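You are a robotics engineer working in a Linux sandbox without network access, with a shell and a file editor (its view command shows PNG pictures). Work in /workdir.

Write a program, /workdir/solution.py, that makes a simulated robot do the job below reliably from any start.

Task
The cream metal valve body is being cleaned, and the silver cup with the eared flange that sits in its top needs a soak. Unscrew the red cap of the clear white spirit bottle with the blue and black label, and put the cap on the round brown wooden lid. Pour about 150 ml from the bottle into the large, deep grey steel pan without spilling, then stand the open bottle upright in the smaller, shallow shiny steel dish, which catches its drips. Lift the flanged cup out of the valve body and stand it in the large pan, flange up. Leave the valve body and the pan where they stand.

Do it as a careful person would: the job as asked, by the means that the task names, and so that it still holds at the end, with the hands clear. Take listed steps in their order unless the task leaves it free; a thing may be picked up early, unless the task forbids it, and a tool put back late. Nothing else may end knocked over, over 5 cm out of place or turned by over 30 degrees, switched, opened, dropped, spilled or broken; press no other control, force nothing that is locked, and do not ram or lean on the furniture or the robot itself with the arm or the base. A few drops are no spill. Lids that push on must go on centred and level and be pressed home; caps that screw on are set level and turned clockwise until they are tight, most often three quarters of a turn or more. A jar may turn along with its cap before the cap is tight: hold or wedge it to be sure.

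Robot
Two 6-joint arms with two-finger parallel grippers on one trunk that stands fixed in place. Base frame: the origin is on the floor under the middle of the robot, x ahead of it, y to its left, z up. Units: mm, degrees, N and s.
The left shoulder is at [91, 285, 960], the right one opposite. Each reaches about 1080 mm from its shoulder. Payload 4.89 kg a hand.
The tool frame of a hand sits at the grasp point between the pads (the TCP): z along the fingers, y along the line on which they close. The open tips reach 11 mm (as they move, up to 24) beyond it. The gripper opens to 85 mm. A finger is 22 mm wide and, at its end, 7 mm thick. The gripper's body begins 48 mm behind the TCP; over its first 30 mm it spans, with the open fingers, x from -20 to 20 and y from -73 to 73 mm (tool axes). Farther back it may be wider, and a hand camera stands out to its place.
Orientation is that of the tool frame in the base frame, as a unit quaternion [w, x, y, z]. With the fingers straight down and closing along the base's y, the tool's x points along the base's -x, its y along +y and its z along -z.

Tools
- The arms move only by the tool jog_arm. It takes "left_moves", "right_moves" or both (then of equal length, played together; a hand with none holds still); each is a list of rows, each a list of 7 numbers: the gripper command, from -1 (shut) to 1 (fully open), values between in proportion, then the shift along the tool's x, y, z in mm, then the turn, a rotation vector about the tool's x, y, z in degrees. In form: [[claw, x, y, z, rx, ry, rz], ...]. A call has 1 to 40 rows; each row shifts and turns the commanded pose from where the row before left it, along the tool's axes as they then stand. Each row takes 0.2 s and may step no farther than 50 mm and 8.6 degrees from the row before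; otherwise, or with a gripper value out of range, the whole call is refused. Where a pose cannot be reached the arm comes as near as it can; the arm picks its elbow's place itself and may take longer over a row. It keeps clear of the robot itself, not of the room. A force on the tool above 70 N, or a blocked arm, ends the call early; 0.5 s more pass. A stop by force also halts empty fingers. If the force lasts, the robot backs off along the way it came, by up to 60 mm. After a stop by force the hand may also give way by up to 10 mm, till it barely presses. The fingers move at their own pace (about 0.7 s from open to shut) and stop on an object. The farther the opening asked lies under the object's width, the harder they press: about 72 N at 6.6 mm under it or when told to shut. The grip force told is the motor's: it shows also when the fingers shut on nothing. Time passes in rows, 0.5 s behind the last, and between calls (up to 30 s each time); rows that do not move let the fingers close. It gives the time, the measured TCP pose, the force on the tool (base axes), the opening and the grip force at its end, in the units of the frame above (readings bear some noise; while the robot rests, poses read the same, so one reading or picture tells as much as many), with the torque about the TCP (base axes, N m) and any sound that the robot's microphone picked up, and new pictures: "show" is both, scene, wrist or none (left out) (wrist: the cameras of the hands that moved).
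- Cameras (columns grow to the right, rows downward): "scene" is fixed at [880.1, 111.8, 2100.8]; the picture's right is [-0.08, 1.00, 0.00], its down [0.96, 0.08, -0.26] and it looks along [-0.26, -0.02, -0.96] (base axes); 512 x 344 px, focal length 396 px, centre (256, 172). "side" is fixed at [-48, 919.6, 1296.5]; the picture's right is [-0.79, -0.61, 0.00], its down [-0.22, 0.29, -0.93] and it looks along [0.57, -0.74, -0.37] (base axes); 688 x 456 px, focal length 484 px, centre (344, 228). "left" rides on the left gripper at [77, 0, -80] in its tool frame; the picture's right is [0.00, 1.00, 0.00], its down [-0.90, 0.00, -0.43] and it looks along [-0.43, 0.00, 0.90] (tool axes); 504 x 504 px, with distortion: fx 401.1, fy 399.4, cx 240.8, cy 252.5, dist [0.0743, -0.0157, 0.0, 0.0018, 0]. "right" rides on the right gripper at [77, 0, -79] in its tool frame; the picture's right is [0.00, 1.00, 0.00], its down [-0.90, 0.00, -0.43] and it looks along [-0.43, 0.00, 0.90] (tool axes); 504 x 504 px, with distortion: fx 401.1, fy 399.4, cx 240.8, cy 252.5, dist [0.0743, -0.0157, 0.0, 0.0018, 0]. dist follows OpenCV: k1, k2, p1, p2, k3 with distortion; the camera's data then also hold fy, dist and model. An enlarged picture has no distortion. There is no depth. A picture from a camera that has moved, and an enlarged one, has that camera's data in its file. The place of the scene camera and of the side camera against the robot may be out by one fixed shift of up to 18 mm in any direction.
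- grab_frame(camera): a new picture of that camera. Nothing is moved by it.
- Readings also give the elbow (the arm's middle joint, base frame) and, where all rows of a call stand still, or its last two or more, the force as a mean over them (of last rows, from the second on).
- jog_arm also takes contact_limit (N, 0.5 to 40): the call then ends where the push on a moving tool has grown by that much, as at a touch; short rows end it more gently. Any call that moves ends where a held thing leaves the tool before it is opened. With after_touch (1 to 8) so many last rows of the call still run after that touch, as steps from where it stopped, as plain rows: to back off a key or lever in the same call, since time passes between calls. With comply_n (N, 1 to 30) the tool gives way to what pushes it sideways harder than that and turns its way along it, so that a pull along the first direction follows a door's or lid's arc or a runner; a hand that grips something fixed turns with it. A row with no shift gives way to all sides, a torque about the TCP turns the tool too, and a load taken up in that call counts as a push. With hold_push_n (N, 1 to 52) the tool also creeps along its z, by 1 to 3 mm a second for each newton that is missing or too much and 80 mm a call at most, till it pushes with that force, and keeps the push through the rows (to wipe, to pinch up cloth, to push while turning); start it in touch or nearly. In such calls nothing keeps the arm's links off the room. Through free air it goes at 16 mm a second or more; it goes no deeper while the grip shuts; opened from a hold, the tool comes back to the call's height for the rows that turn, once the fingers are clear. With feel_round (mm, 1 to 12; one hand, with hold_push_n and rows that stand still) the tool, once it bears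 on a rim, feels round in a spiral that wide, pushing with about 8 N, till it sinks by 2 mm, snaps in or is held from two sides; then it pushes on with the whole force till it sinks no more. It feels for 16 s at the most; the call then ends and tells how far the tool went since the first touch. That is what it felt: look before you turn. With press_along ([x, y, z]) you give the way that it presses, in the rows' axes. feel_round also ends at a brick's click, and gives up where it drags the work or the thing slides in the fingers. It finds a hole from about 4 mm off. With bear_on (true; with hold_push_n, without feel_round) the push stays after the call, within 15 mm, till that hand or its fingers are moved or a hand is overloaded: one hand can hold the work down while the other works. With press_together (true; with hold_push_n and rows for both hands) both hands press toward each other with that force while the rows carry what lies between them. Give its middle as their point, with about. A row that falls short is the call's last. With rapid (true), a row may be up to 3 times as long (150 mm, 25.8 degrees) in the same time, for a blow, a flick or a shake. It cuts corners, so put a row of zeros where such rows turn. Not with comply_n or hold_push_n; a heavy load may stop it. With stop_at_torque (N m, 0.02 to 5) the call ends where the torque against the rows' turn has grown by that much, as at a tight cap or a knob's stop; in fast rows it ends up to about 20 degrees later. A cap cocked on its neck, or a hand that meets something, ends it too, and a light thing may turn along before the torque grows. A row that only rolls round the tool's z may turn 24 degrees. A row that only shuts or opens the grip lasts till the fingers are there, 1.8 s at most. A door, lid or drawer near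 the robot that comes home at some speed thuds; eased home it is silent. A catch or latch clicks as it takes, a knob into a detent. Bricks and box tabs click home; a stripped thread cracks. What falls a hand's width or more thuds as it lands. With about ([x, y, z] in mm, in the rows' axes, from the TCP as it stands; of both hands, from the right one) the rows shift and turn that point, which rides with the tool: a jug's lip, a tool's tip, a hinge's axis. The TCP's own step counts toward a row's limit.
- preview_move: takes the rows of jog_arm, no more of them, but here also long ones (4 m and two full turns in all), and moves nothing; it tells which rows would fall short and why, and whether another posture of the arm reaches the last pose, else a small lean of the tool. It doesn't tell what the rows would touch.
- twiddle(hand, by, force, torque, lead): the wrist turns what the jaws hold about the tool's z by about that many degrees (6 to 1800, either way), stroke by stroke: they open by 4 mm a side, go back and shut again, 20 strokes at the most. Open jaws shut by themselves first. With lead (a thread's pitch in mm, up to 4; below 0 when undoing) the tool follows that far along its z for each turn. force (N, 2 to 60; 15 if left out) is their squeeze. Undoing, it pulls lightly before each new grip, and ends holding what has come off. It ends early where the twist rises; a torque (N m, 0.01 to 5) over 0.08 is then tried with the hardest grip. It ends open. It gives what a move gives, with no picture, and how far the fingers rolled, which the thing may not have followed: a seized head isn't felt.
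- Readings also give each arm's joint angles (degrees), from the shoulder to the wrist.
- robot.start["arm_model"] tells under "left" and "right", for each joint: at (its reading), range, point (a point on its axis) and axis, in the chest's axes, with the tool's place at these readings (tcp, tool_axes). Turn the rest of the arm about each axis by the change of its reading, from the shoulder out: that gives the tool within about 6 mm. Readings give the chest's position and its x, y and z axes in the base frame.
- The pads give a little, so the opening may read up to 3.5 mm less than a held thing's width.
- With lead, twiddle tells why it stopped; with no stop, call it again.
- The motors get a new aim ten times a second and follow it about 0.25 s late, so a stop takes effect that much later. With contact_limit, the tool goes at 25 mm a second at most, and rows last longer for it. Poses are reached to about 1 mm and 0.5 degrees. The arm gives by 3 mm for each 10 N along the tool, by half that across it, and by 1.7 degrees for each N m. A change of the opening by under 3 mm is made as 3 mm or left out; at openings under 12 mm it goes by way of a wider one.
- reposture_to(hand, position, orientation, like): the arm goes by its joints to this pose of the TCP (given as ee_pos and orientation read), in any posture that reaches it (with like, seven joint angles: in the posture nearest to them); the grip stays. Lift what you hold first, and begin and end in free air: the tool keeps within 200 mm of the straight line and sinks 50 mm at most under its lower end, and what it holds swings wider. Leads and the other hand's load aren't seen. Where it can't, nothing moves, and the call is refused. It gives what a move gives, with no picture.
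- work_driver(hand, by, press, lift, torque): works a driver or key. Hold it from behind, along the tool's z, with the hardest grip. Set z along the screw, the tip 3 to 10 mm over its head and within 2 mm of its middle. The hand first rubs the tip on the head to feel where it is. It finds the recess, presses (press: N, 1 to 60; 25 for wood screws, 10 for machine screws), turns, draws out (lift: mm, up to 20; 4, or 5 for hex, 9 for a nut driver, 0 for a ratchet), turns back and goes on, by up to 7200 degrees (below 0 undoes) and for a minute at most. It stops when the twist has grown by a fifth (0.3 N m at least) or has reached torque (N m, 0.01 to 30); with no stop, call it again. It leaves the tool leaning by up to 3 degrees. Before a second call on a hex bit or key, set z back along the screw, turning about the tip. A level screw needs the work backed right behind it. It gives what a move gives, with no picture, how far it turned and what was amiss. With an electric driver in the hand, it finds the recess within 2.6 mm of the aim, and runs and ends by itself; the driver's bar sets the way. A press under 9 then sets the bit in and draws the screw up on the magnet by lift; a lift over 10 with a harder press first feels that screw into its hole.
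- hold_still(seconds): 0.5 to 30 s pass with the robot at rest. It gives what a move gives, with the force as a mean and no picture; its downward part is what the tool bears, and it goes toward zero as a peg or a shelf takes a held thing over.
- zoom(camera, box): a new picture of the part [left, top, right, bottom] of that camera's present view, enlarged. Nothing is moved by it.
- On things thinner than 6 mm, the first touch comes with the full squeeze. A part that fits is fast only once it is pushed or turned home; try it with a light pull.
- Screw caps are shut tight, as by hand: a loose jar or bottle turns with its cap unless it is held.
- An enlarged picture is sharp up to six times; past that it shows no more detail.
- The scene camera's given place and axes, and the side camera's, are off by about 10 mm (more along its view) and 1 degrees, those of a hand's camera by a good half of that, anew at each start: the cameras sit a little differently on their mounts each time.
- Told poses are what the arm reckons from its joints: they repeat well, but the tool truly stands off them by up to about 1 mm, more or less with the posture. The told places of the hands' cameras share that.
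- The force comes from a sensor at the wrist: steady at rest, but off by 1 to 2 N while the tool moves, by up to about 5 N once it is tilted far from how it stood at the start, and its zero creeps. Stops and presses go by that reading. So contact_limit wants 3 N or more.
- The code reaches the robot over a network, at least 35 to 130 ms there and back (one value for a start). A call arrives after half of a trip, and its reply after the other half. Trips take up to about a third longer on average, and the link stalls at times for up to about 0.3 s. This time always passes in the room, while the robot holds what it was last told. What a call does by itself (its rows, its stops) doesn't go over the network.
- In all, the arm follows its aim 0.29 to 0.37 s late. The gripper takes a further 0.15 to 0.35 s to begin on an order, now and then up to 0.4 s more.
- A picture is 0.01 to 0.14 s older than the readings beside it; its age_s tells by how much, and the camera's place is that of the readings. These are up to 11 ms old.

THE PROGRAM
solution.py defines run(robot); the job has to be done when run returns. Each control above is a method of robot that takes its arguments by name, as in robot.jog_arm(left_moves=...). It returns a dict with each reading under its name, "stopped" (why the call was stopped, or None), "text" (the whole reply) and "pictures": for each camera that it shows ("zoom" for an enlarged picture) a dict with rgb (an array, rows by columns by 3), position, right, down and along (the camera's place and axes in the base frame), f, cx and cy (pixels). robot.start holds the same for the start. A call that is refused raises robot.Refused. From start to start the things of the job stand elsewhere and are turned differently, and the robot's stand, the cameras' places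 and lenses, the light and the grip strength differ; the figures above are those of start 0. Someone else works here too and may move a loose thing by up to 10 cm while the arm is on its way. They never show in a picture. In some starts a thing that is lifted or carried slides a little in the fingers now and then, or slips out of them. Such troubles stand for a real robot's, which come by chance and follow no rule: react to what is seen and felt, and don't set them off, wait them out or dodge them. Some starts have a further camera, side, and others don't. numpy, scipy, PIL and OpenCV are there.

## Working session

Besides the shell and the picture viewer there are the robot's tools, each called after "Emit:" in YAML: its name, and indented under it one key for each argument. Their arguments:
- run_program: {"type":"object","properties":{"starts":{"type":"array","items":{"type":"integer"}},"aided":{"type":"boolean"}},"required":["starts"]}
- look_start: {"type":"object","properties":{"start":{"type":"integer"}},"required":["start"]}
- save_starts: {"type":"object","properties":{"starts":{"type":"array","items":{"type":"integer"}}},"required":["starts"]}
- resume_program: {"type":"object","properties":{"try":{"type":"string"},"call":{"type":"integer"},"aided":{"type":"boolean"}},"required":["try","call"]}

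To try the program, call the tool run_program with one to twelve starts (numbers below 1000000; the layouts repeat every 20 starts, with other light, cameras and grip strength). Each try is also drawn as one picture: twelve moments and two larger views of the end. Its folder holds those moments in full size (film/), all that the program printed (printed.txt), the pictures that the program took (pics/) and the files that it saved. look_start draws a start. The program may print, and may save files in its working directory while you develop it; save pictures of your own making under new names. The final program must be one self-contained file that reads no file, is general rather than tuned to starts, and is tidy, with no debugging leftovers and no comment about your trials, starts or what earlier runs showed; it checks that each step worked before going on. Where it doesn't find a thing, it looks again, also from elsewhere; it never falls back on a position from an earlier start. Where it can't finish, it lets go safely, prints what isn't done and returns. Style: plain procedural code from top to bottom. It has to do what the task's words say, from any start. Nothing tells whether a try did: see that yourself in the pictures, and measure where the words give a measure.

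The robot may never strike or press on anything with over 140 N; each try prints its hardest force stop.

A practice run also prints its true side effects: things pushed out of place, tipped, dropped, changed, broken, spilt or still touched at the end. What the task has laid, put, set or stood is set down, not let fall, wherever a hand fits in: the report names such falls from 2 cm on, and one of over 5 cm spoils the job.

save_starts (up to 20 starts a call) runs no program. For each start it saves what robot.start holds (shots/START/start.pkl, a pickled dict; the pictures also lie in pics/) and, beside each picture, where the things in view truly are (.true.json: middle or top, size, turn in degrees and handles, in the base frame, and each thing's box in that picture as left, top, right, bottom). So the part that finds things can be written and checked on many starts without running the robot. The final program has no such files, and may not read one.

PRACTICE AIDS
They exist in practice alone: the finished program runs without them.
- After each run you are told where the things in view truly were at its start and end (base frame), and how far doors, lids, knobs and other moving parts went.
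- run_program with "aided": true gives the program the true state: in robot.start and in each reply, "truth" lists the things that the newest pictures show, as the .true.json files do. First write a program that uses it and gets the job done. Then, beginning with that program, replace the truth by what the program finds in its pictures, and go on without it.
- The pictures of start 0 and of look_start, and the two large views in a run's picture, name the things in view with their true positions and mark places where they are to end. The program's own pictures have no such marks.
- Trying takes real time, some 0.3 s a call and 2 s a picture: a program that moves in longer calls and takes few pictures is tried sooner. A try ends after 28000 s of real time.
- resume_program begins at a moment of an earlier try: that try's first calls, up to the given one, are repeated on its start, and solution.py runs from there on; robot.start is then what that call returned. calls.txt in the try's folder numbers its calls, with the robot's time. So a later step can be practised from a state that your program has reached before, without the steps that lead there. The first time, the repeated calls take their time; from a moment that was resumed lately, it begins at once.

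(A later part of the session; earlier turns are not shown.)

```bash
cd /workdir && cat dev/v5.py
```

```text
# ---------------------------------------------------------------- handling the bottle

def heading_of(hand):
    fingers = tool_pose(hand)[1][:, 2]
    return np.degrees(np.arctan2(fingers[1], fingers[0]))


def bottle_grip(foot, heading, back=0.0):
    """The level tool pose on, or back from, a bottle that stands at foot."""
    axes = pointing_level(heading)
    return foot + BOTTLE_GRIP * UP - back * axes[:, 2], axes


def bottle_ahead(robot, hand, slack):
    """The foot of the bottle that stands before a level hand, or None where it is not seen there."""
    label, _, share = fit_label(look(robot, hand), WORLD["bottle"] + LABEL_TOP * UP,
                                turn_about(UP, heading_of(hand)), (slack, slack, 0), 0.01)
    foot = label - LABEL_TOP * UP
    return np.array([*foot[:2], WORLD["bottle"][2]]) if share > 0.6 and abs(foot[2] - WORLD["bottle"][2]) < 8 else None


def bottle_in_hand(hand, view):
    """The foot and the axes of the held bottle, as the hand's own camera shows them."""
    if not is_holding(hand):
        raise Trouble("the bottle is no longer in the hand")
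    place, axes = tool_pose(hand)
    axes = axes @ pointing_level(0).T
    fits = []
    for lean in (0, -8, 8, -16, 16):
        leaning = axes @ turn_about([0, 1, 0], lean)
        fits.append(fit_label(view, place + (LABEL_TOP - BOTTLE_GRIP - 5) * leaning[:, 2], leaning, (15, 0, 25), 4))
        if fits[-1][2] > 0.75:
            break
    label, seen_axes, share = max(fits, key=lambda fit: fit[2])
    if share < 0.4:
        return place - BOTTLE_GRIP * axes[:, 2], axes
    return label - LABEL_TOP * seen_axes[:, 2], seen_axes


def squeeze_bottle(robot, hand, force):
    """Shut on the bottle with about this force, coming up to it from a lighter grip."""
    opening = 70.5
    for _ in range(4):
        set_fingers(robot, hand, opening)
        lacking = force - READINGS[hand + "_grip_force"]
        if lacking < 1.3 or opening < 64:
            break
        opening -= min(lacking / 4.8, 2.0)
        set_fingers(robot, hand, opening + 5.5)
    else:
        set_fingers(robot, hand, opening)
    if READINGS[hand + "_grip_force"] < 10:
        raise Trouble("the fingers found no bottle")


def back_off(robot, hand):
    """Open a level hand and draw it straight back from the bottle."""
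    set_fingers(robot, hand, 85)
    pose = tool_pose(hand)
    ahead = (WORLD["bottle"] - pose[0]) @ pointing_level(heading_of(hand))[:, 2]
    if np.linalg.norm((WORLD["bottle"] - pose[0])[:2]) < STANDOFF - 15:
        move(robot, hand, shifted(pose, (ahead - STANDOFF) * pointing_level(heading_of(hand))[:, 2]), 15)


def take_bottle(robot, hand):
    """Grip the standing bottle round its label, unless the hand has it already."""
    if is_holding(hand):
        return
    WORLD["bottle"] = np.array([*WORLD["bottle"][:2], WORLD["bench"]])
    park(robot, other(hand))
    if is_flipped(hand):
        back_off(robot, hand)
        rise_to(robot, hand, 330)
    else:
        flip_wrist(robot, hand, True)
    locate(robot, "bottle", other(hand))

    def merit(heading):
        poses = [bottle_grip(WORLD["bottle"] + rise * UP, heading, back)
                 for rise, back in ((215, STANDOFF), (0, STANDOFF), (0, STANDOFF / 2), (0, 0))]
        return min(room_at(hand, poses, True, ["bottle"]), 35) - 0.05 * abs(heading + SIDE[hand] * 25)

    for _ in range(3):
        heading = max(range(-90, 91, 5), key=merit)
        if merit(heading) < -3:
            raise Trouble("there is no room to take the bottle")
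        move(robot, hand, bottle_grip(WORLD["bottle"] + 215 * UP, heading, STANDOFF))
        if not has_moved(robot, "bottle"):
            break
    move(robot, hand, bottle_grip(WORLD["bottle"], heading, STANDOFF), 30)
    for slack, back in ((35, 58), (12, 0)):
        foot = bottle_ahead(robot, hand, slack)
        if foot is None:
            raise Trouble("the bottle does not stand before the hand")
        WORLD["bottle"] = foot
        if move(robot, hand, bottle_grip(foot, heading, back), 15):
            raise Trouble("the hand met something on its way to the bottle")
    if bottle_ahead(robot, hand, 5) is None:
        raise Trouble("the bottle is not between the fingers")
    squeeze_bottle(robot, hand, BOTTLE_SQUEEZE)
    WORLD["free spot"] = WORLD["bottle"]


def carry_bottle(robot, hand, pose, stride=22.0):
    try:
        move(robot, hand, pose, stride, 4.0)
    finally:
        WORLD["bottle"] = tool_pose(hand)[0] - BOTTLE_GRIP * UP


def lift_bottle(robot, hand):
    """Have the bottle in the hand, upright, at carrying height."""
    take_bottle(robot, hand)
    place = tool_pose(hand)[0]
    goal = bottle_grip(np.array([*place[:2], WORLD["bench"] + CARRY_HEIGHT]), heading_of(hand))
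    if place[2] < goal[0][2] - 10:
        carry_bottle(robot, hand, goal, 10)


def best_heading(hand, foot):
    """The heading with which the hand can best carry the bottle to foot and leave it there, and its margin."""
    def room(heading):
        above = bottle_grip(np.array([*foot[:2], WORLD["bench"] + CARRY_HEIGHT]), heading)
        poses = path_between(hand, tool_pose(hand), above, True, 6)
        poses += [bottle_grip(foot, heading), bottle_grip(foot, heading, STANDOFF)]
        return room_at(hand, poses, True, ["bottle", "dish"])

    heading = max(range(-100, 101, 5), key=lambda h: min(room(h), 35) - 0.03 * abs(h - heading_of(hand)))
    return heading, room(heading)


def stand_bottle(robot, hand, foot):
    """Lower the bottle, which is held over foot, until it stands there, and let go of it."""
    place, axes = tool_pose(hand)
    held_foot, held_axes = bottle_in_hand(hand, look(robot, hand))
    lean = np.degrees(np.arcsin(np.cross(held_axes[:, 2], UP) @ axes[:, 1]))
    righting = turn_about(axes[:, 1], np.clip(lean, -10, 10) if abs(lean) > 3 else 0)
    standing = foot + righting @ (place - held_foot), righting @ axes
    carry_bottle(robot, hand, shifted(standing, 45 * UP), 12)
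    touched = move(robot, hand, shifted(standing, -9 * UP), 2, touch=4)
    if not touched or tool_pose(hand)[0][2] > standing[0][2] + 10:
        carry_bottle(robot, hand, (place, axes), 10)
        raise Trouble("the bottle did not come to rest at the height expected")
    WORLD["bottle"] = foot
    back_off(robot, hand)
    seen = bottle_ahead(robot, hand, 25)
    if seen is None:
        raise Trouble("the bottle does not stand where it was put")
    WORLD["bottle"] = seen


# ---------------------------------------------------------------- the cap

def cap_grip(middle, yaw):
    """The tool pose on a cap, with the fingertips just short of its lower edge."""
    return middle + (CAP_HEIGHT / 2 + 4) * UP, pointing_down(yaw)


def unscrew_cap(robot):
    """Hold the bottle with the left hand, and unscrew and lift its cap with the right."""
    if WORLD["uncapped"]:
        return
    if READINGS["right_asked"] < 85:
        set_fingers(robot, "right", 85)
        move(robot, "right", shifted(tool_pose("right"), 50 * UP), 15)
    take_bottle(robot, "left")

    def over_cap(foot):
        return cap_grip(foot + (CAP_TOP - CAP_HEIGHT / 2 + 55) * UP, bearing("right", foot) - 70)

    if joints_for("right", over_cap(WORLD["bottle"]), False)[3] < 20:
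        lift_bottle(robot, "left")
        between = np.array([500, 60, WORLD["bench"] + CARRY_HEIGHT])
        carry_bottle(robot, "left", bottle_grip(between, -30))
    above = over_cap(WORLD["bottle"])
    move(robot, "right", shifted(above, 50 * UP - 120 * turn_about(UP, bearing("right", above[0]))[:, 0]))
    move(robot, "right", above)
    foot, axes = bottle_in_hand("left", look(robot, "left"))
    expected = foot + (CAP_TOP - CAP_HEIGHT / 2) * axes[:, 2]
    middle, share = fit_cap(look(robot, "right", 0), expected)
    if share < 0.5 or np.linalg.norm(middle - expected) > 20:
        raise Trouble("the cap is not to be seen on the bottle")
    set_fingers(robot, "right", 52)
    if move(robot, "right", (cap_grip(middle, 0)[0], above[1]), 10, touch=8):
        raise Trouble("the fingers met something on their way to the cap")
    for _ in range(3):
        reply = call(robot, "twiddle", hand="right", by=-720, force=30, torque=2.5, lead=-3)
        if "come off" in reply["text"]:
            READINGS["right_asked"], WORLD["uncapped"] = 0.0, True
            move(robot, "right", shifted(tool_pose("right"), 40 * UP), 8)
            return
        READINGS["right_asked"] = READINGS["right_width"]
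        if WORLD["bottle"][2] < WORLD["bench"] + 10:
            squeeze_bottle(robot, "left", BOTTLE_SQUEEZE + 3.5)
    raise Trouble("the cap does not come off")


def loose_cap(views, near=None):
    """The middle of the cap where it lies on the bench or on another thing, or None."""
    return None


def fetch_cap(robot):
    raise Trouble("the cap was lost")


def put_cap_on_lid(robot):
    """Set the cap down in the middle of the wooden lid."""
    if not is_holding("right"):
        fetch_cap(robot)
    park(robot, "right")
    locate(robot, "lid", "right")

    def resting(yaw):
        return cap_grip(WORLD["lid"] + (LID_TOP + CAP_HEIGHT / 2) * UP, yaw)

    def room(yaw):
        poses = path_between("right", tool_pose("right"), shifted(resting(yaw), 240 * UP), False, 5)
        return room_at("right", poses + [shifted(resting(yaw), rise * UP) for rise in (160, 80, 0)], ignoring=["lid"])

    def best_yaw():
        straight = bearing("right", WORLD["lid"])
        return max(straight + np.arange(-120, 121, 15), key=lambda yaw: min(room(yaw), 45) - 0.02 * abs(yaw - straight))

    if room(best_yaw()) < 30:
        lift_bottle(robot, "left")
        carry_bottle(robot, "left", bottle_grip(np.array([560, 400, WORLD["bench"] + CARRY_HEIGHT]), 0))
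    for _ in range(3):
        yaw = best_yaw()
        if room(yaw) < 0:
            raise Trouble("there is no room over the wooden lid")
        move(robot, "right", shifted(resting(yaw), 240 * UP))
        if not has_moved(robot, "lid", "right"):
            move(robot, "right", shifted(resting(yaw), 70 * UP))
            if not has_moved(robot, "lid", "right"):
                break
    move(robot, "right", shifted(resting(yaw), 22 * UP))
    if not move(robot, "right", shifted(resting(yaw), -9 * UP), 1.5, touch=4):
        raise Trouble("the cap did not meet the wooden lid")
    set_fingers(robot, "right", 60)
    move(robot, "right", shifted(resting(yaw), 110 * UP), 25)
    set_fingers(robot, "right", 85)
    middle, share = fit_cap(look(robot, "right"), WORLD["lid"] + (LID_TOP + CAP_HEIGHT / 2) * UP)
    park(robot, "right")


# ---------------------------------------------------------------- pouring

def pouring_pose(heading, way, tilt):
    """The tool pose with the bottle tilted, to the hand's left (way 1) or right, so that it pours into the pan."""
    axes = pointing_level(heading)
    height = 148 + (CARRY_HEIGHT + BOTTLE_GRIP - 148) * np.cos(np.radians(tilt))
    return WORLD["pan"] + way * 148 * axes[:, 1] + height * UP, turn_about(axes[:, 2], -way * tilt) @ axes


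def present_tilt():
    return np.degrees(np.arccos(np.clip(tool_pose("left")[1][2, 0], -1, 1)))


def tilt_bottle(robot, stance, tilt, pace):
    count = int(abs(tilt - present_tilt()) / pace) + 1
    follow(robot, "left", [pouring_pose(*stance, part) for part in np.linspace(present_tilt(), tilt, count + 1)[1:]])


def tilt_keeping(volume):
    return brentq(lambda tilt: volume_kept(tilt) - np.clip(volume, 30, volume_kept(56)), 55, 100)


def see_volume(robot, least, most, settle=0.0):
    """What the tilted bottle holds by the look of its surface, or None where that does not show clearly."""
    view = look(robot, "left", settle)
    volumes = np.arange(least, most, 2.0)
    votes = surface_votes(view, *bottle_in_hand("left", view), volumes)
    return volumes[votes.argmax()] if votes.max() > 150 else None


def bear(robot, seconds=0.5):
    """What the left hand bears, as a volume of spirit. Its zero shifts whenever the arm moves."""
    return -call(robot, "hold_still", seconds=seconds)["left_mean force"][2] / NEWTONS_PER_ML


def bring_to_pan(robot):
    """Carry the bottle to the side of the pan; gives the heading and the way in which to tilt it."""
    def merit(stance):
        poses = path_between("left", tool_pose("left"), pouring_pose(*stance, 0), True, 5)
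        poses += [pouring_pose(*stance, tilt) for tilt in (45, 90)]
        beyond = max(poses[-1][0][0] - WORLD["pan"][0], 0)
        room = room_at("left", poses, True, ["bottle"], BOTTLE_BALLS)
        return min(room, 25) - 0.1 * beyond - 0.02 * abs(stance[0] - heading_of("left"))

    locate(robot, "pan", "right")
    lift_bottle(robot, "left")
    for _ in range(3):
        stance = max(itertools.product(range(-90, 91, 10), (1, -1)), key=merit)
        if merit(stance) < -5:
            raise Trouble("there is no room to pour")
        carry_bottle(robot, "left", pouring_pose(*stance, 0))
        if not has_moved(robot, "pan"):
            return stance
    raise Trouble("the pan does not stay in its place")


def let_run(robot, stance, held, wanted):
    """Tilt until the bottle, which holds held, has given the wanted amount; tells what the wrist felt leave."""
    tilt, felt = tilt_keeping(held - wanted - 12), 0.0
    for _ in range(4):
        tilt_bottle(robot, stance, tilt, 1.5)
        first = last = bear(robot)
        history = []
        while len(history) < 30:
            seen = see_volume(robot, held - wanted - 60, held + 20)
            weighed = felt + first - last
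            given = held - seen if seen is not None and abs(held - seen - weighed) < 50 else weighed + 10
            history.append((READINGS["t"], given))
            times, amounts = np.array(history[-5:]).T
            flow = np.polyfit(times, amounts, 1)[0] if len(history) > 2 else 0.0
            if given + 0.7 * flow >= wanted:
                return weighed
            if len(history) > 5 and flow < 0.8:
                break
            last = bear(robot)
        felt = weighed
        if given > wanted - 5:
            break
        tilt = present_tilt() + (wanted - given + 12) / 35
    return felt


def pour(robot):
    """Pour the dose into the pan, going by the level in the bottle and checking that against its weight."""
    if WORLD["poured"] > DOSE - 15:
        return
    stance = bring_to_pan(robot)
    try:
        tilt_bottle(robot, stance, 55, 4)
        rough = see_volume(robot, 150, 790, 1.5)
        if rough is None:
            raise Trouble("the level in the bottle does not show")
        ready = tilt_keeping(rough + 70)
        tilt_bottle(robot, stance, ready, 2)
        held = see_volume(robot, rough - 40, rough + 40, 2.0) or rough
        for _ in range(3):
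            wanted = DOSE - WORLD["poured"]
            felt = let_run(robot, stance, held, wanted)
            WORLD["poured"] += wanted
            tilt_bottle(robot, stance, ready, 3)
            left = see_volume(robot, held - wanted - 40, held - wanted + 40, 2.0) or held - wanted
            WORLD["poured"] += held - left - wanted
            held = left
            if WORLD["poured"] > DOSE - 15:
                break
        print(f"Poured about {WORLD['poured']:.0f} ml.")
        tilt_bottle(robot, stance, 55, 4)  # DEV
        print('DEV 55deg', rough, see_volume(robot, 150, 790, 1.5), 'felt', felt)  # DEV
    finally:
        tilt_bottle(robot, stance, 0, 4)


def stand_bottle_in_dish(robot):
    """Stand the bottle in the dish; where the left arm cannot reach it, the right one takes over."""
    hand = "right" if is_flipped("right") else "left"
    lift_bottle(robot, hand)
    locate(robot, "dish", other(hand))
    for _ in range(4):
        foot = WORLD["dish"] + DISH_FLOOR * UP
        heading, room = best_heading(hand, foot)
        if room < 0:
            spot = WORLD["free spot"]
            carry_bottle(robot, hand, bottle_grip(spot + CARRY_HEIGHT * UP, best_heading(hand, spot)[0]))
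            stand_bottle(robot, hand, spot)
            hand = other(hand)
            lift_bottle(robot, hand)
            continue
        carry_bottle(robot, hand, bottle_grip(WORLD["dish"] + CARRY_HEIGHT * UP, heading))
        if not has_moved(robot, "dish", other(hand)):
            stand_bottle(robot, hand, foot)
            park(robot, hand)
            return
    raise Trouble("the bottle could not be brought over the dish")


# ---------------------------------------------------------------- the flanged cup

def sight_flange(robot, guess):
    """The pose of the cup's flange from two close views."""
    side = turn_about(UP, bearing("left", guess))
    views = [look_from(robot, "left", guess, side @ offset) for offset in ([-100, -70, 220], [-130, 60, 200])]
    views = [view for view in views if view]
    if not views:
        raise Trouble("the hand cannot get a close view of the cup")
    place, axes, share = fit_flange(views, guess)
    if share < 0.65:
        raise Trouble("the cup's flange does not show where it was expected")
    return place, axes


def cup_in_pan(grip, yaw):
    """The tool pose that stands the cup in the pan, a little off its middle so that the outer finger has room."""
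    turn = turn_about(UP, yaw)
    aside = -10 * grip[0] * [1, 1, 0] / np.linalg.norm(grip[0][:2])
    return WORLD["pan"] + (PAN_FLOOR + CUP_HEIGHT) * UP + turn @ (grip[0] + aside), turn @ grip[1]


def take_cup(robot):
    """Pinch the cup between its bore and an ear and lift it; gives the tool's pose in the flange's frame."""
    set_fingers(robot, "left", 85)
    park(robot, "left")
    locate(robot, "cup", "left")
    place, axes = sight_flange(robot, WORLD["cup"] + FLANGE_TOP * UP)

    def on_cup(grip):
        return place + axes @ grip[0], axes @ grip[1]

    def merit(grip):
        poses = [shifted(on_cup(grip), rise * axes[:, 2]) for rise in (0, 70)]
        return min(room_at("left", poses, ignoring=["cup"]), 30) - 50 * grip[1][2, 2]

    grips = [(np.array([2.5 - 9 * np.tan(np.radians(lean)) * np.cos(np.radians(yaw)), ear * 47, 4]),
              pointing_down(yaw, lean)) for ear in (1, -1) for yaw in (0, 180) for lean in (8, 14, 20, 26, 32)]
    grip = max(grips, key=merit)
    pose = on_cup(grip)
    move(robot, "left", shifted(pose, -60 * pose[1][:, 2]))
    now, _, share = fit_flange([look(robot, "left")], place, axes)
    if share < 0.4 or np.linalg.norm(now - place) > 8:
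        raise Trouble("the cup is no longer where it was seen")
    set_fingers(robot, "left", 50)
    if move(robot, "left", pose, 5, touch=6):
        move(robot, "left", shifted(pose, -60 * pose[1][:, 2]), 15)
        raise Trouble("the fingers met something on their way into the cup")
    if not 26 < set_fingers(robot, "left", 0) < 42:
        set_fingers(robot, "left", 50)
        move(robot, "left", shifted(pose, -60 * pose[1][:, 2]), 15)
        raise Trouble("the fingers did not close on the cup's ear")
    move(robot, "left", shifted(pose, 20 * axes[:, 2]), 3)
    move(robot, "left", shifted(pose, 70 * axes[:, 2]), 12)
    return grip


def put_cup_in_pan(robot):
    """Lift the cup out of the valve body and stand it in the pan, flange up."""
    locate(robot, "pan", "left")
    grip = take_cup(robot)

    def merit(yaw):
        above = shifted(cup_in_pan(grip, yaw), 140 * UP)
        poses = path_between("left", tool_pose("left"), above, False, 5)[1:] + [cup_in_pan(grip, yaw)]
        turn = np.linalg.norm(steps_along([tool_pose("left"), above])[0, 3:])
        return min(room_at("left", poses, ignoring=["cup", "pan"]), 30) - 0.05 * turn

    for _ in range(3):
        standing = cup_in_pan(grip, max(range(-180, 180, 15), key=merit))
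        move(robot, "left", shifted(standing, 140 * UP), 25, 4)
        if not has_moved(robot, "pan", "left"):
            break
    move(robot, "left", shifted(standing, 90 * UP), 20)
    if (move(robot, "left", shifted(standing, 15 * UP), 5, touch=5)
            and tool_pose("left")[0][2] > standing[0][2] + 35):
        raise Trouble("the cup met something above the pan's floor")
    if not move(robot, "left", shifted(standing, -10 * UP), 1.5, touch=4):
        raise Trouble("the cup did not meet the pan's floor")
    set_fingers(robot, "left", 48)
    move(robot, "left", shifted(tool_pose("left"), -60 * standing[1][:, 2]), 10)
    set_fingers(robot, "left", 85)
    rise_to(robot, "left", 200)
    place, axes = sight_flange(robot, WORLD["pan"] + (PAN_FLOOR + CUP_HEIGHT) * UP)
    park(robot, "left")
    if np.linalg.norm((place - WORLD["pan"])[:2]) > 45 or axes[2, 2] < 0.97:
        raise Trouble("the cup does not stand level in the pan")


# ---------------------------------------------------------------- the job

def let_go(robot):
    pass


def run(robot):
    READINGS.clear()
    READINGS.update(robot.start, left_asked=85.0, right_asked=85.0)
    WORLD.clear()
    WORLD.update(bench=BENCH_GUESS, mounts={}, uncapped=False, poured=0.0)
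    steps = [(survey, "find the things"), (unscrew_cap, "unscrew the cap"),
             (put_cap_on_lid, "put the cap on the wooden lid"), (pour, "pour 150 ml into the pan"),
             (stand_bottle_in_dish, "stand the bottle in the dish"), (put_cup_in_pan, "stand the cup in the pan")]
    for index, (step, aim) in enumerate(steps):
        for _ in range(TRIES):
            try:
                step(robot)
                break
            except Trouble as trouble:
                print(f"Trying to {aim}: {trouble}.")
        else:
            let_go(robot)
            print("Not done: " + "; ".join(aim for _, aim in steps[index:]) + ".")
            return
    print("The job is done.")
```

```bash
cd /workdir && ls runs runs/010_start1 && cut -c1-230 runs/010_start1/log.txt
```

```text
runs:
002_start0
003_start0
004_start0
005_start0
006_start0
007_start14
007_start3
007_start7
008_start19
009_start0
010_start1

runs/010_start1:
calls.txt
film
film.png
log.txt
pics
printed.txt
shots.pkl
solution.py
   2.3 #1 jog_arm r call<park [ 517.2 -383.2 1320.3] w 85.1 0.1 F [1.0, 0.6, -0.8]   || pan [638. 343. 838.] tilt 0 yaw 96.0 dish [ 557. -379.  814.] tilt None yaw -4.0 lid [523. -79. 819.] tilt 0 yaw 31.0 bottle [465.  79. 921.] 
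   4.3 #2 jog_arm l call<park [ 517.4  383.8 1319.7] w 85.1 0.1 F [-0.7, -1.0, 0.5]   
   4.3 #3 shot 0 scene look<survey<run
   8.7 #4 jog_arm r call<survey [ 554.3 -152.9 1256.1] w 85.1 0.1 F [-0.2, -1.2, -0.9]   
   9.8 #6 shot 1 right look<survey<run
  13.3 #7 jog_arm r call<survey [ 497.6 -226.5 1261.5] w 85.1 0.0 F [0.3, -0.7, -1.4]   
  14.4 #9 shot 2 right look<survey<run
  18.7 #10 jog_arm r call<survey [ 548.4 -250.3 1195.4] w 85.1 0.1 F [0.6, -0.2, -0.5]   
  19.8 #12 shot 3 right look<survey<run
  23.3 #13 jog_arm r call<survey [ 516.8 -382.8 1321.5] w 85.1 0.0 F [0.8, -0.6, -0.9]   
  24.3 #15 shot 4 right look<survey<run
  28.7 #16 jog_arm l call<survey [ 554.2  151.8 1256.3] w 85.1 0.2 F [0.0, 0.8, 0.2]   
  29.7 #18 shot 5 left look<survey<run
  33.2 #19 jog_arm l call<survey [ 499.   228.  1260.9] w 85.1 0.0 F [0.0, -0.3, -0.2]   
  34.3 #21 shot 6 left look<survey<run
  39.1 #22 jog_arm l call<survey [ 548.2  250.2 1196.4] w 85.1 0.1 F [0.0, 0.1, 0.1]   
  40.2 #24 shot 7 left look<survey<run
  43.7 #25 jog_arm l call<survey [ 517.5  383.2 1319. ] w 85.1 0.1 F [0.0, -0.5, -0.5]   
  44.8 #27 shot 8 left look<survey<run
  44.8     calibrate 2085 801.9 {'left': array([-0.8,  4.6,  4.2, -0.1,  0.3,  0.8]), 'right': array([ 5.6,  2.8,  6. , -0. ,  0.2,  0.6]), 'scene': array([-1.4,  4.6, -2.6, -0.4,  0.3,  0.6])}
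  44.8     search pan ['s', 'r', 'r', 'r', 'r', 'l', 'l', 'l', 'l'] [ 2. -3.] 0.64
  44.8     search dish ['s', 'r', 'r', 'r', 'r', 'l', 'l', 'l', 'l'] [ 1. -1.] 0.62
  44.8     search lid ['s', 'r', 'r', 'r', 'r', 'l', 'l', 'l', 'l'] [ 1. -1.] 0.70
  44.8     search bottle ['s', 'r', 'r', 'r', 'r', 'l', 'l', 'l', 'l'] [ 1. -5.] 0.48
  44.8     search cup ['s', 'r', 'r', 'r', 'r', 'l', 'l', 'l', 'l'] [ 3. -1.] 0.58
  61.5 #28 jog_arm l call<flip_wrist [ 518.5  383.7 1322.3] w 85.1 0.1 F [-0.1, -0.8, -0.2]   
  65.6 #29 reposture_to l call<flip_wrist<take_bottle<unscrew_cap [ 600.1  379.9 1302.3] w 85.1 0.1 F [0.4, 1.5, 3.8]   
  65.6 #30 shot 9 scene look<glance<locate
  66.7 #32 shot 10 right look<glance<locate
  66.7     search bottle ['s', 'r'] [ 3. -7.] 0.65
  70.0 #33 jog_arm l call<take_bottle [ 372.1   81.6 1131.5] w 85.1 0.0 F [0.5, 1.8, 3.7]   
  70.0 #34 shot 11 scene look<glance<has_moved
  70.0     search bottle ['s'] [ 3. -7.] 0.65
  72.8 #35 jog_arm l call<take_bottle [373.6  80.9 918.3] w 85.1 0.0 F [0.4, 1.6, 3.7]   
  73.8 #37 shot 12 left look<bottle_ahead<take_bottle
  73.8     fit_label [ 0.6 -1.2  0.9] lean -0.0 0.95
  75.4 #38 jog_arm l call<take_bottle [408.   82.6 918. ] w 85.1 0.0 F [0.0, 1.4, 3.6]   
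  76.4 #40 shot 13 left look<bottle_ahead<take_bottle
  76.4     fit_label [ 1.2 -1.5  1.1] lean -0.0 0.92
  78.4 #41 jog_arm l call<take_bottle [466.7  77.5 917.5] w 85.1 0.1 F [0.1, 1.5, 3.5]   
  79.4 #43 shot 14 left look<bottle_ahead<take_bottle
  79.4     fit_label [ 1.  -1.4  1.5] lean -0.0 0.97
  81.0 #44 jog_arm l call<set_fingers<squeeze_bottle<take_bottle [466.5  77.7 917.7] w 72.0 9.3 F [0.3, 2.9, 4.3]   || bottle [466.  78. 922.] tilt 0 yaw 133.0 in l [ 4.3 -0.2 -0.5] cap [ 466.   78. 1036.] tilt 0 yaw 133.0
  82.0 #45 jog_arm l call<set_fingers<squeeze_bottle<take_bottle [466.5  77.6 917.6] w 74.9 0.1 F [0.3, 1.4, 3.4]   || bottle [465.  79. 921.] tilt 0 yaw 133.0 in l [ 3.4 -1.2 -1.6] cap [ 465.   79. 1035.] tilt 0 yaw 133.0
  83.4 #46 jog_arm l call<set_fingers<squeeze_bottle<take_bottle [466.4  77.9 917.7] w 70.7 14.2 F [0.0, 2.7, 4.2]   || bottle [466.  78. 922.] tilt 0 yaw 132.0 in l [ 4.3 -0.  -0.4] cap [ 466.   78. 1036.] tilt 0 yaw 132.0
  85.1 #47 jog_arm l call<set_fingers<squeeze_bottle<take_bottle [466.8  77.4 917.8] w 73.6 1.5 F [0.7, 2.8, 3.6]   
  86.5 #48 jog_arm l call<set_fingers<squeeze_bottle<take_bottle [466.7  77.6 917.8] w 70.4 16.6 F [0.1, 2.6, 3.9]   
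  87.5 #49 jog_arm l call<set_fingers<squeeze_bottle<take_bottle [466.7  77.6 917.8] w 73.3 0.0 F [0.2, 1.4, 3.6]   || bottle [466.  78. 921.] tilt 0 yaw 132.0 in l [ 3.2 -0.3 -0.7] cap [ 466.   78. 1035.] tilt 0 yaw 132.0
  89.6 #50 jog_arm l call<set_fingers<squeeze_bottle<take_bottle [466.5  77.8 918. ] w 70.1 19.1 F [-0.2, 2.0, 4.5]   || bottle [467.  78. 922.] tilt 0 yaw 131.0 in l [ 4.  -0.2  0.5] cap [ 467.   78. 1036.] tilt 0 yaw 131.0
  92.6 #51 jog_arm r call<unscrew_cap [ 389.8  -15.3 1156.7] w 85.1 0.0 F [0.7, -0.8, -0.5]   
  94.1 #52 jog_arm r call<unscrew_cap [ 465.9   76.9 1107.3] w 85.1 0.0 F [-0.2, -0.3, -0.4]   
  95.1 #53 hold_still r call<look<unscrew_cap<run [ 465.9   76.8 1107.3] w 85.1 0.0 F [-0.3, -0.5, -0.4]   || bottle [466.  78. 922.] tilt 0 yaw 131.0 in l [ 4.1 -0.2 -0.5]
  95.1 #54 shot 15 left look<unscrew_cap<run
  95.1     fit_label [ 4.6 -1.8 -3.3] lean 0.4 0.86
  95.1 #55 shot 16 right look<unscrew_cap<run
  95.1     fit_cap [-1.6  1.  -0.4] vs guess [-5.   2.7  3.4] 0.98
  97.0 #56 jog_arm r call<set_fingers<unscrew_cap<run [ 465.9   76.8 1107.3] w 52.5 0.0 F [0.0, -0.7, -0.5]   
 100.1 #57 jog_arm r call<unscrew_cap [ 465.7   79.2 1051. ] w 52.5 0.1 F [0.5, -0.5, -0.2]   || bottle [467.  78. 922.] tilt 0 yaw 131.0 in l [ 4.1 -0.2  0.5]
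 124.3 #58 twiddle r  [ 465.6   78.2 1059.9] w 33.9 68.3 F [0.2, -1.3, -0.9] it has come off its thread and is still held -390.0 || bottle [466.  77. 921.] tilt 0 yaw 131.0 in l [ 3.1  0.1 -0.4] cap [ 467.   78. 1044.] tilt 0 yaw 
 126.3 #59 jog_arm r call<unscrew_cap [ 465.4   77.9 1100.3] w 33.9 67.8 F [0.0, -0.5, -0.3]   || bottle [466.  77. 922.] tilt 0 yaw 131.0 in l [ 4.1  0.1 -0.4] cap [ 467.   78. 1084.] tilt 0 yaw 162.0 in r [ 1.7  0.2 16.3]
 127.2 #60 jog_arm r call<rise_to [ 465.6   78.  1131.8] w 33.9 68.0 F [1.0, -0.2, -0.9]   || bottle [466.  77. 921.] tilt 0 yaw 131.0 in l [ 3.1  0.1 -0.4] cap [ 467.   78. 1116.] tilt 0 yaw 162.0 in r [ 1.4  0.3 15.8]
 133.6 #61 jog_arm r call<park [ 519.8 -383.3 1321.5] w 33.6 67.1 F [1.1, 0.1, -0.6]   || bottle [466.  77. 922.] tilt 0 yaw 131.0 in l [ 4.1  0.2 -0.4] cap [ 516. -384. 1313.] tilt 19 yaw -28.0 in r [ 0.9 -0.4  9.3]
 133.6 #62 shot 17 scene look<glance<locate bottle [466.  77. 921.] tilt 0 yaw 131.0 in l [ 3.1  0.2 -0.4]
 134.8 #64 shot 18 right look<glance<locate
 134.8     search lid ['s', 'r'] [ 1. -1.] 0.69
 138.1 #65 jog_arm r call<put_cap_on_lid [ 523.5  -80.1 1105.6] w 33.6 65.6 F [0.2, -0.9, -0.1]   || cap [ 524.  -81. 1101.] tilt 1 yaw 40.0 in r [ 0.6 -0.8  4.6]
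 138.1 #66 shot 19 scene look<glance<has_moved
 139.2 #68 shot 20 right look<glance<has_moved
 139.2     search lid ['s', 'r'] [ 1. -1.] 0.65
 141.2 #69 jog_arm r call<put_cap_on_lid [524.7 -79.9 935.9] w 33.6 66.5 F [0.9, -0.9, -0.1]   || cap [525. -81. 931.] tilt 1 yaw 40.0 in r [ 0.9 -0.7  4.9] valve [911.  85. 841.] tilt 7 yaw -70.0
 141.2 #70 shot 21 scene look<glance<has_moved
 142.3 #71 hold_still r call<look<glance<has_moved [524.7 -80.  936.2] w 33.6 65.2 F [0.8, -0.9, -0.4]   || cap [525. -81. 932.] tilt 1 yaw 40.0 in r [ 0.8 -0.7  4.2]
 142.3 #72 shot 22 right look<glance<has_moved
 142.3     search lid ['s', 'r'] [ 1. -3.] 0.46
 143.5 #73 jog_arm r call<put_cap_on_lid [524.2 -82.8 887.6] w 33.6 65.4 F [0.9, -0.9, 0.3]   || cap [524. -84. 883.] tilt 1 yaw 40.0 in r [ 1.2 -0.3  4.6]
 148.7 #74 jog_arm r call<put_cap_on_lid [524.8 -82.6 861.6] w 33.6 64.9 F [0.7, -0.9, -0.3] stopped in row 23 (right hand): the force on the tool changed by as much as was asked; the  || cap [525. -84. 860.] tilt 1 yaw 40.0 in r 
 150.3 #75 jog_arm r call<set_fingers<put_cap_on_lid<run [524.8 -82.6 861.6] w 60.5 0.2 F [0.4, -0.8, -0.5]   || bottle [467.  77. 921.] tilt 0 yaw 131.0 in l [3.1 0.1 0.5] cap [525. -84. 849.] tilt 0 yaw 41.0 in r [ 1.2 -0.7 12.6
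 152.4 #76 jog_arm r call<put_cap_on_lid [523.  -81.2 975.3] w 60.5 0.1 F [0.8, -0.8, -0.9]   
 153.8 #77 jog_arm r call<set_fingers<put_cap_on_lid<run [523.2 -81.3 976.4] w 85.1 0.1 F [0.1, -0.5, -0.7]   
 154.9 #79 shot 23 right look<put_cap_on_lid<run
 154.9     fit_cap [-0.8 -0.1  2.5] vs guess [ 0.2 -2.1  0.6] 1.00
 156.8 #80 jog_arm r call<rise_to [ 523.4  -81.2 1130.8] w 85.1 0.0 F [0.6, -0.3, -0.4]   
 159.9 #81 jog_arm r call<park [ 517.4 -383.3 1323.3] w 85.1 0.1 F [0.8, 0.2, -0.4]   || bottle [466.  77. 921.] tilt 0 yaw 131.0 in l [ 3.1  0.1 -0.4]
 159.9 #82 shot 24 scene look<glance<locate
 161.0 #84 shot 25 right look<glance<locate
 161.0     search pan ['s', 'r'] [ 2. -5.] 0.64
 164.4 #85 jog_arm l call<carry_bottle [ 465.9   77.5 1022.6] w 70.1 18.9 F [0.8, 1.5, -1.5]   || bottle [ 466.   78. 1026.] tilt 0 yaw 131.0 in l [ 3.4 -0.5  0.1]
 167.5 #86 jog_arm l call<carry_bottle [ 614.7  191.8 1022.2] w 70.1 19.1 F [-0.3, 1.3, -1.0]   || bottle [ 615.  192. 1026.] tilt 1 yaw 126.0 in l [ 3.8 -0.3  0.2]
 167.5 #87 shot 26 scene look<glance<has_moved
 167.5     search pan ['s'] [ 2. -5.] 0.41
 171.1 #88 jog_arm l call<tilt_bottle<pour [614.7 192.3 991.5] w 70.1 19.8 F [0.5, 1.4, -0.9]   || bottle [615. 196. 993.] tilt 55 yaw 141.0 in l [ 3.9 -0.9 -0.4]
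 173.1 #89 hold_still r call<look<see_volume<pour [ 517.6 -383.1 1323.1] w 85.1 0.0 F [1.1, 0.2, -0.6]   || bottle [615. 196. 994.] tilt 55 yaw 141.0 in l [ 4.2 -0.4 -0. ]
 173.1 #90 shot 27 left look<see_volume<pour
 173.1     fit_label [ 4.1 -3.6 -0.5] lean -1.7 0.83
 173.1     surface_votes tilt 54.9 V 568 352/110
 176.4 #91 jog_arm l call<tilt_bottle<pour [614.6 192.4 964.9] w 70.1 19.8 F [0.3, 1.4, -1.0]   || bottle [615. 196. 965.] tilt 78 yaw 158.0 in l [ 3.6 -0.7 -0.2]
 179.0 #93 shot 28 left look<see_volume<pour
 179.0     fit_label [ 4.5 -3.3  1. ] lean -2.0 0.79
 179.0     surface_votes tilt 78.0 V 568 539/276
 180.8 #94 jog_arm l call<tilt_bottle<let_run [613.9 191.9 955.9] w 70.1 19.6 F [0.3, 1.8, -0.3]   || bottle [615. 196. 956.] tilt 85 yaw 165.0 in l [ 4.2 -0.2  0.4]
 181.8     bear 34
 181.8 #96 shot 29 left look<see_volume<let_run
 181.8     fit_label [ 3.7 -3.3  1. ] lean -1.5 0.83
 181.8     surface_votes tilt 85.4 V 494 326/315
 183.1     bear -3
 183.1 #98 shot 30 left look<see_volume<let_run
 183.1     fit_label [ 3.8 -3.3  1. ] lean -1.6 0.86
 183.1     surface_votes tilt 85.4 V 478 592/370
 184.3     bear -22
 184.3 #100 shot 31 left look<see_volume<let_run
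 184.3     fit_label [ 3.7 -3.3  1. ] lean -1.5 0.87
 184.3     surface_votes tilt 85.4 V 456 717/312
 185.6     bear -39
 185.6 #102 shot 32 left look<see_volume<let_run
 185.6     fit_label [ 3.7 -3.4  1.1] lean -1.3 0.82
 185.6     surface_votes tilt 85.4 V 442 620/330
 186.8     bear -48
 186.8 #104 shot 33 left look<see_volume<let_run
 186.8     fit_label [ 3.7 -3.4  1.1] lean -1.3 0.84
 186.8     surface_votes tilt 85.4 V 436 687/330
 188.0     bear -55
 188.0 #106 shot 34 left look<see_volume<let_run
 188.0     fit_label [ 3.7 -3.5  1. ] lean -1.2 0.84
 188.0     surface_votes tilt 85.4 V 424 561/307
 189.3     bear -59
 189.3 #108 shot 35 left look<see_volume<let_run
 189.3     fit_label [ 3.8 -3.2  1.1] lean -1.6 0.89
 189.3     surface_votes tilt 85.4 V 420 689/332
 190.5     bear -64
 190.5 #110 shot 36 left look<see_volume<let_run
 190.5     fit_label [ 3.7 -3.2  1.1] lean -1.5 0.87
 190.5     surface_votes tilt 85.4 V 416 569/334
 191.8     bear -71
 191.8 #112 shot 37 left look<see_volume<let_run
 191.8     fit_label [ 3.8 -3.3  1.1] lean -1.5 0.86
 191.8     surface_votes tilt 85.4 V 406 561/236
 192.8 #113 jog_arm l call<tilt_bottle<let_run [614.8 192.9 954.4] w 70.1 19.8 F [0.0, 1.7, 0.1]   || bottle [616. 197. 954.] tilt 87 yaw 166.0 in l [ 4.2 -0.7  0.5]
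 193.9 #114 hold_still r call<bear<g<let_run [ 517.6 -383.1 1323.1] w 85.1 0.0 F [0.9, 0.3, -0.1]   || bottle [615. 197. 954.] tilt 86 yaw 166.0 in l [ 4.4 -0.7 -0.4]
 193.9     bear -26
 193.9 #115 shot 38 left look<see_volume<let_run
 193.9     fit_label [ 4.5 -4.1  1.1] lean -1.2 0.88
 193.9     surface_votes tilt 86.5 V 394 551/286
 195.2     bear -34
 195.2 #117 shot 39 left look<see_volume<let_run
 195.2     fit_label [ 4.4 -4.2  1.1] lean -1.0 0.86
 195.2     surface_votes tilt 86.5 V 386 512/238
 196.4     bear -43
 196.4 #119 shot 40 left look<see_volume<let_run
 196.4     fit_label [ 4.5 -4.   1.1] lean -1.3 0.86
 196.4     surface_votes tilt 86.5 V 382 655/231
 197.7     bear -56
 197.7 #121 shot 41 left look<see_volume<let_run
 197.7     fit_label [ 4.5 -4.1  1.2] lean -1.2 0.88
 197.7     surface_votes tilt 86.5 V 376 640/221
 199.1 #122 jog_arm l call<tilt_bottle<pour [613.6 191.6 965.5] w 70.1 19.2 F [0.1, 1.4, -0.1]   || bottle [614. 196. 966.] tilt 78 yaw 158.0 in l [ 4.4 -0.4 -0.4]
 201.7 #124 shot 42 left look<see_volume<pour
 201.7     fit_label [ 4.4 -3.4  0.4] lean -2.0 0.83
 201.7     surface_votes tilt 77.8 V 378 489/110
 203.7 #125 jog_arm l call<tilt_bottle<pour [614.8 193.2 991.3] w 70.1 19.5 F [0.0, 1.7, 0.0]   || bottle [616. 197. 993.] tilt 55 yaw 141.0 in l [ 4.2 -0.8  0.5]
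 205.7 #126 hold_still r call<look<see_volume<pour [ 517.5 -383.1 1323.1] w 85.1 0.2 F [0.5, 0.6, -0.3]   || bottle [615. 197. 993.] tilt 55 yaw 141.0 in l [ 4.1 -0.9 -0.3]
 205.7 #127 shot 43 left look<see_volume<pour
 205.7     fit_label [ 4.4 -4.1 -0.3] lean -1.3 0.83
 205.7     surface_votes tilt 55.4 V 370 175/92
 209.4 #128 jog_arm l call<tilt_bottle<pour [ 614.2  191.6 1023.4] w 70.1 18.5 F [0.4, 1.8, 0.5]   || bottle [ 614.  192. 1027.] tilt 1 yaw 126.0 in l [ 3.6 -0.4 -0.3]
 209.4 #129 shot 44 scene look<glance<locate
 210.6 #130 hold_still r call<look<glance<locate [ 517.5 -383.1 1323.1] w 85.1 0.0 F [0.7, 0.8, -0.1]   || bottle [ 614.  192. 1027.] tilt 0 yaw 126.0 in l [ 3.7 -0.2 -0.3]
 210.6 #131 shot 45 right look<glance<locate
 210.6     search dish ['s', 'r'] [ 1. -1.] 0.55
 217.6 #132 jog_arm l call<carry_bottle [ 556.5 -379.8 1020.5] w 70.1 18.8 F [-0.1, 1.7, 0.3]   || bottle [ 557. -380. 1024.] tilt 1 yaw 111.0 in l [ 3.5 -0.   0.5] cap [ 870. -575.  953.] tilt 0 yaw 110.0
 217.6 #133 shot 46 scene look<glance<has_moved
 218.7 #135 shot 47 right look<glance<has_moved
 218.7     search dish ['s', 'r'] [1. 1.] 0.25
 218.7     search dish ['s'] [1. 1.] 0.30
 218.7     search dish ['r'] [49. -9.] 0.32
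 220.1 #137 shot 48 left look<stand_bottle<stand_bottle_in_dish
 220.1     fit_label [ 4.  -2.4 -1.6] lean -1.2 0.80
 222.0 #138 jog_arm l call<carry_bottle [ 551.  -376.3  981. ] w 70.1 18.4 F [0.0, 1.4, 0.7]   || bottle [ 551. -376.  984.] tilt 1 yaw 111.0 in l [ 3.  -0.3 -0.1]
 228.5 #139 jog_arm l call<stand_bottle [ 551.3 -376.4  932.1] w 70.1 18.4 F [-0.2, 1.7, 3.6] stopped in row 30 (left hand): the force on the tool changed by as much as was asked; the   || bottle [ 552. -376.  936.] tilt 0 yaw 111
 230.0 #140 jog_arm l call<set_fingers<back_off<stand_bottle [ 551.3 -376.4  932.1] w 85.1 0.1 F [-0.1, 1.4, 3.6]   || bottle [ 551. -376.  935.] tilt 0 yaw 111.0 in l [ 2.9 -0.2 -0.4]
 232.2 #141 jog_arm l call<back_off [ 472.6 -339.2  932.1] w 85.1 0.0 F [0.2, 1.3, 3.2]   || cap [525. -84. 849.] tilt 0 yaw 41.0
 233.3 #143 shot 49 left look<bottle_ahead<stand_bottle
 233.3     fit_label [ 1.9 -1.4  1. ] lean 0.0 0.95
 235.4 #144 jog_arm l call<rise_to [ 472.1 -339.3 1130.1] w 85.1 0.1 F [-0.1, 1.1, 2.9]   
 239.9 #145 jog_arm l call<flip_wrist [ 599.4  378.7 1306.2] w 85.1 0.1 F [0.3, 1.4, 3.4]   
 243.9 #146 reposture_to l call<flip_wrist<park<stand_bottle_in_dish [ 518.3  383.5 1321.7] w 85.1 0.1 F [0.0, -0.4, 0.2]   
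 243.9 #147 shot 50 scene look<glance<locate
 245.1 #149 shot 51 left look<glance<locate
 245.1     search pan ['s', 'l'] [ 2. -3.] 0.64
 246.3 #150 jog_arm l call<set_fingers<take_cup<put_cup_in_pan [ 518.   383.4 1321.7] w 85.1 0.0 F [-0.2, -0.4, 0.1]   
 246.3 #151 shot 52 scene look<glance<locate
 247.4 #153 shot 53 left look<glance<locate
 247.4     search cup ['s', 'l'] [ 5. -1.] 0.73
 251.0 #154 jog_arm l call<look_from [ 855.1   77.3 1086.7] w 85.1 0.0 F [-0.1, 0.8, 0.0]   
 252.0 #156 shot 54 left look<look_from<sight_flange
 254.8 #157 jog_arm l call<look_from [ 877.5  120.8 1069.1] w 85.1 0.1 F [0.2, -0.1, 0.1]   
 255.8 #159 shot 55 left look<look_from<sight_flange
 255.8     fit_flange [ 1.5 -1.6  1. ] [ 8.3 -6.1  3.1] 0.97
 259.2 #160 jog_arm l call<take_cup [891.7 124.1 997.9] w 85.1 0.1 F [0.0, 0.2, 0.3]   
 260.3 #162 shot 56 left look<take_cup<put_cup_in_pan
 260.3     fit_flange [ 3.4 -1.  -0.4] [ 8.4 -7.1  2.9] 0.73
 262.1 #163 jog_arm l call<set_fingers<take_cup<put_cup_in_pan [891.7 124.2 998.1] w 50.4 0.1 F [-0.1, 0.4, 0.4]   
 265.8 #164 jog_arm l call<take_cup [906.2 129.  939.6] w 50.4 0.2 F [0.1, 0.7, 0.4]   
 267.4 #165 jog_arm l call<set_fingers<take_cup<put_cup_in_pan [906.1 129.1 940. ] w 34.7 70.8 F [-0.5, 1.1, 1.3]   || cup [915.  85. 905.] tilt 6 yaw -78.0 in l [  6.2 -46.3  32.7] valve [912.  86. 842.] tilt 6 yaw -70.0
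 269.9 #166 jog_arm l call<take_cup [904.7 127.8 959.7] w 34.7 71.1 F [0.2, 0.3, -1.8]   || cup [913.  83. 925.] tilt 5 yaw -78.0 in l [  6.2 -46.8  32.5] valve [911.  85. 841.] tilt 7 yaw -70.0
 271.9 #167 jog_arm l call<take_cup [ 899.4  125.  1009.5] w 34.7 70.8 F [0.2, 0.2, -2.0]   || cup [908.  80. 975.] tilt 5 yaw -78.0 in l [  5.9 -47.   32.3]
 276.0 #168 jog_arm l call<put_cup_in_pan [ 629.9  373.6 1006.3] w 34.7 70.8 F [0.2, 0.1, -1.7]   || cup [641. 328. 973.] tilt 1 yaw -71.0 in l [  6.  -47.   32.7]
 276.0 #169 shot 57 scene look<glance<has_moved
 277.1 #171 shot 58 left look<glance<has_moved
 277.1     search pan ['s', 'l'] [ 2. -5.] 0.44
 278.7 #172 jog_arm l call<put_cup_in_pan [631.  376.4 956.1] w 34.7 70.1 F [-0.1, 0.4, -1.2]   || cup [641. 331. 923.] tilt 1 yaw -71.0 in l [  6.6 -46.6  32.2]
 283.0 #173 jog_arm l call<put_cup_in_pan [632.3 376.8 880. ] w 34.7 70.6 F [-0.2, 0.4, -1.0]   || cup [643. 331. 847.] tilt 1 yaw -71.0 in l [  6.  -46.9  32.6]
 286.4 #174 jog_arm l call<put_cup_in_pan [630.9 376.1 865.4] w 34.7 70.7 F [0.3, 0.4, 1.1] stopped in row 14 (left hand): the force on the tool changed by as much as was asked; the   || pan [638. 343. 838.] tilt 0 yaw 95.0 in l [
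 287.9 #175 jog_arm l call<set_fingers<put_cup_in_pan<run [630.9 376.1 865.4] w 48.3 0.0 F [0.4, 0.2, 0.5]   || cup [641. 331. 832.] tilt 0 yaw -71.0 in l [  6.7 -46.1  32.9]
 290.3 #176 jog_arm l call<put_cup_in_pan [623.4 373.8 924.8] w 48.3 0.1 F [0.0, 0.7, -0.2]   
 292.0 #177 jog_arm l call<set_fingers<put_cup_in_pan<run [623.6 373.9 924.8] w 85.1 0.1 F [0.0, 0.5, -0.3]   
 293.0 #178 jog_arm l call<rise_to [ 623.1  374.2 1002.2] w 85.1 0.0 F [0.0, 0.5, -0.6]   
 294.9 #179 jog_arm l call<look_from [ 608.   300.9 1003.7] w 85.1 0.1 F [0.6, 0.8, 0.3]   
 295.9 #181 shot 59 left look<look_from<sight_flange
 298.0 #182 jog_arm l call<look_from [600.1 378.4 995.6] w 85.1 0.1 F [0.0, -0.1, -0.2]   
 299.1 #184 shot 60 left look<look_from<sight_flange
 299.1     fit_flange [ 2.3 -2.3  0.6] [18.4  0.4 -0.1] 0.95
 301.9 #185 jog_arm l call<rise_to [ 600.8  378.9 1131.2] w 85.1 0.1 F [-0.4, -0.1, -0.4]   
 303.9 #186 jog_arm l call<park [ 518.5  382.8 1322.6] w 85.1 0.1 F [-0.1, -0.3, 0.0]   
```

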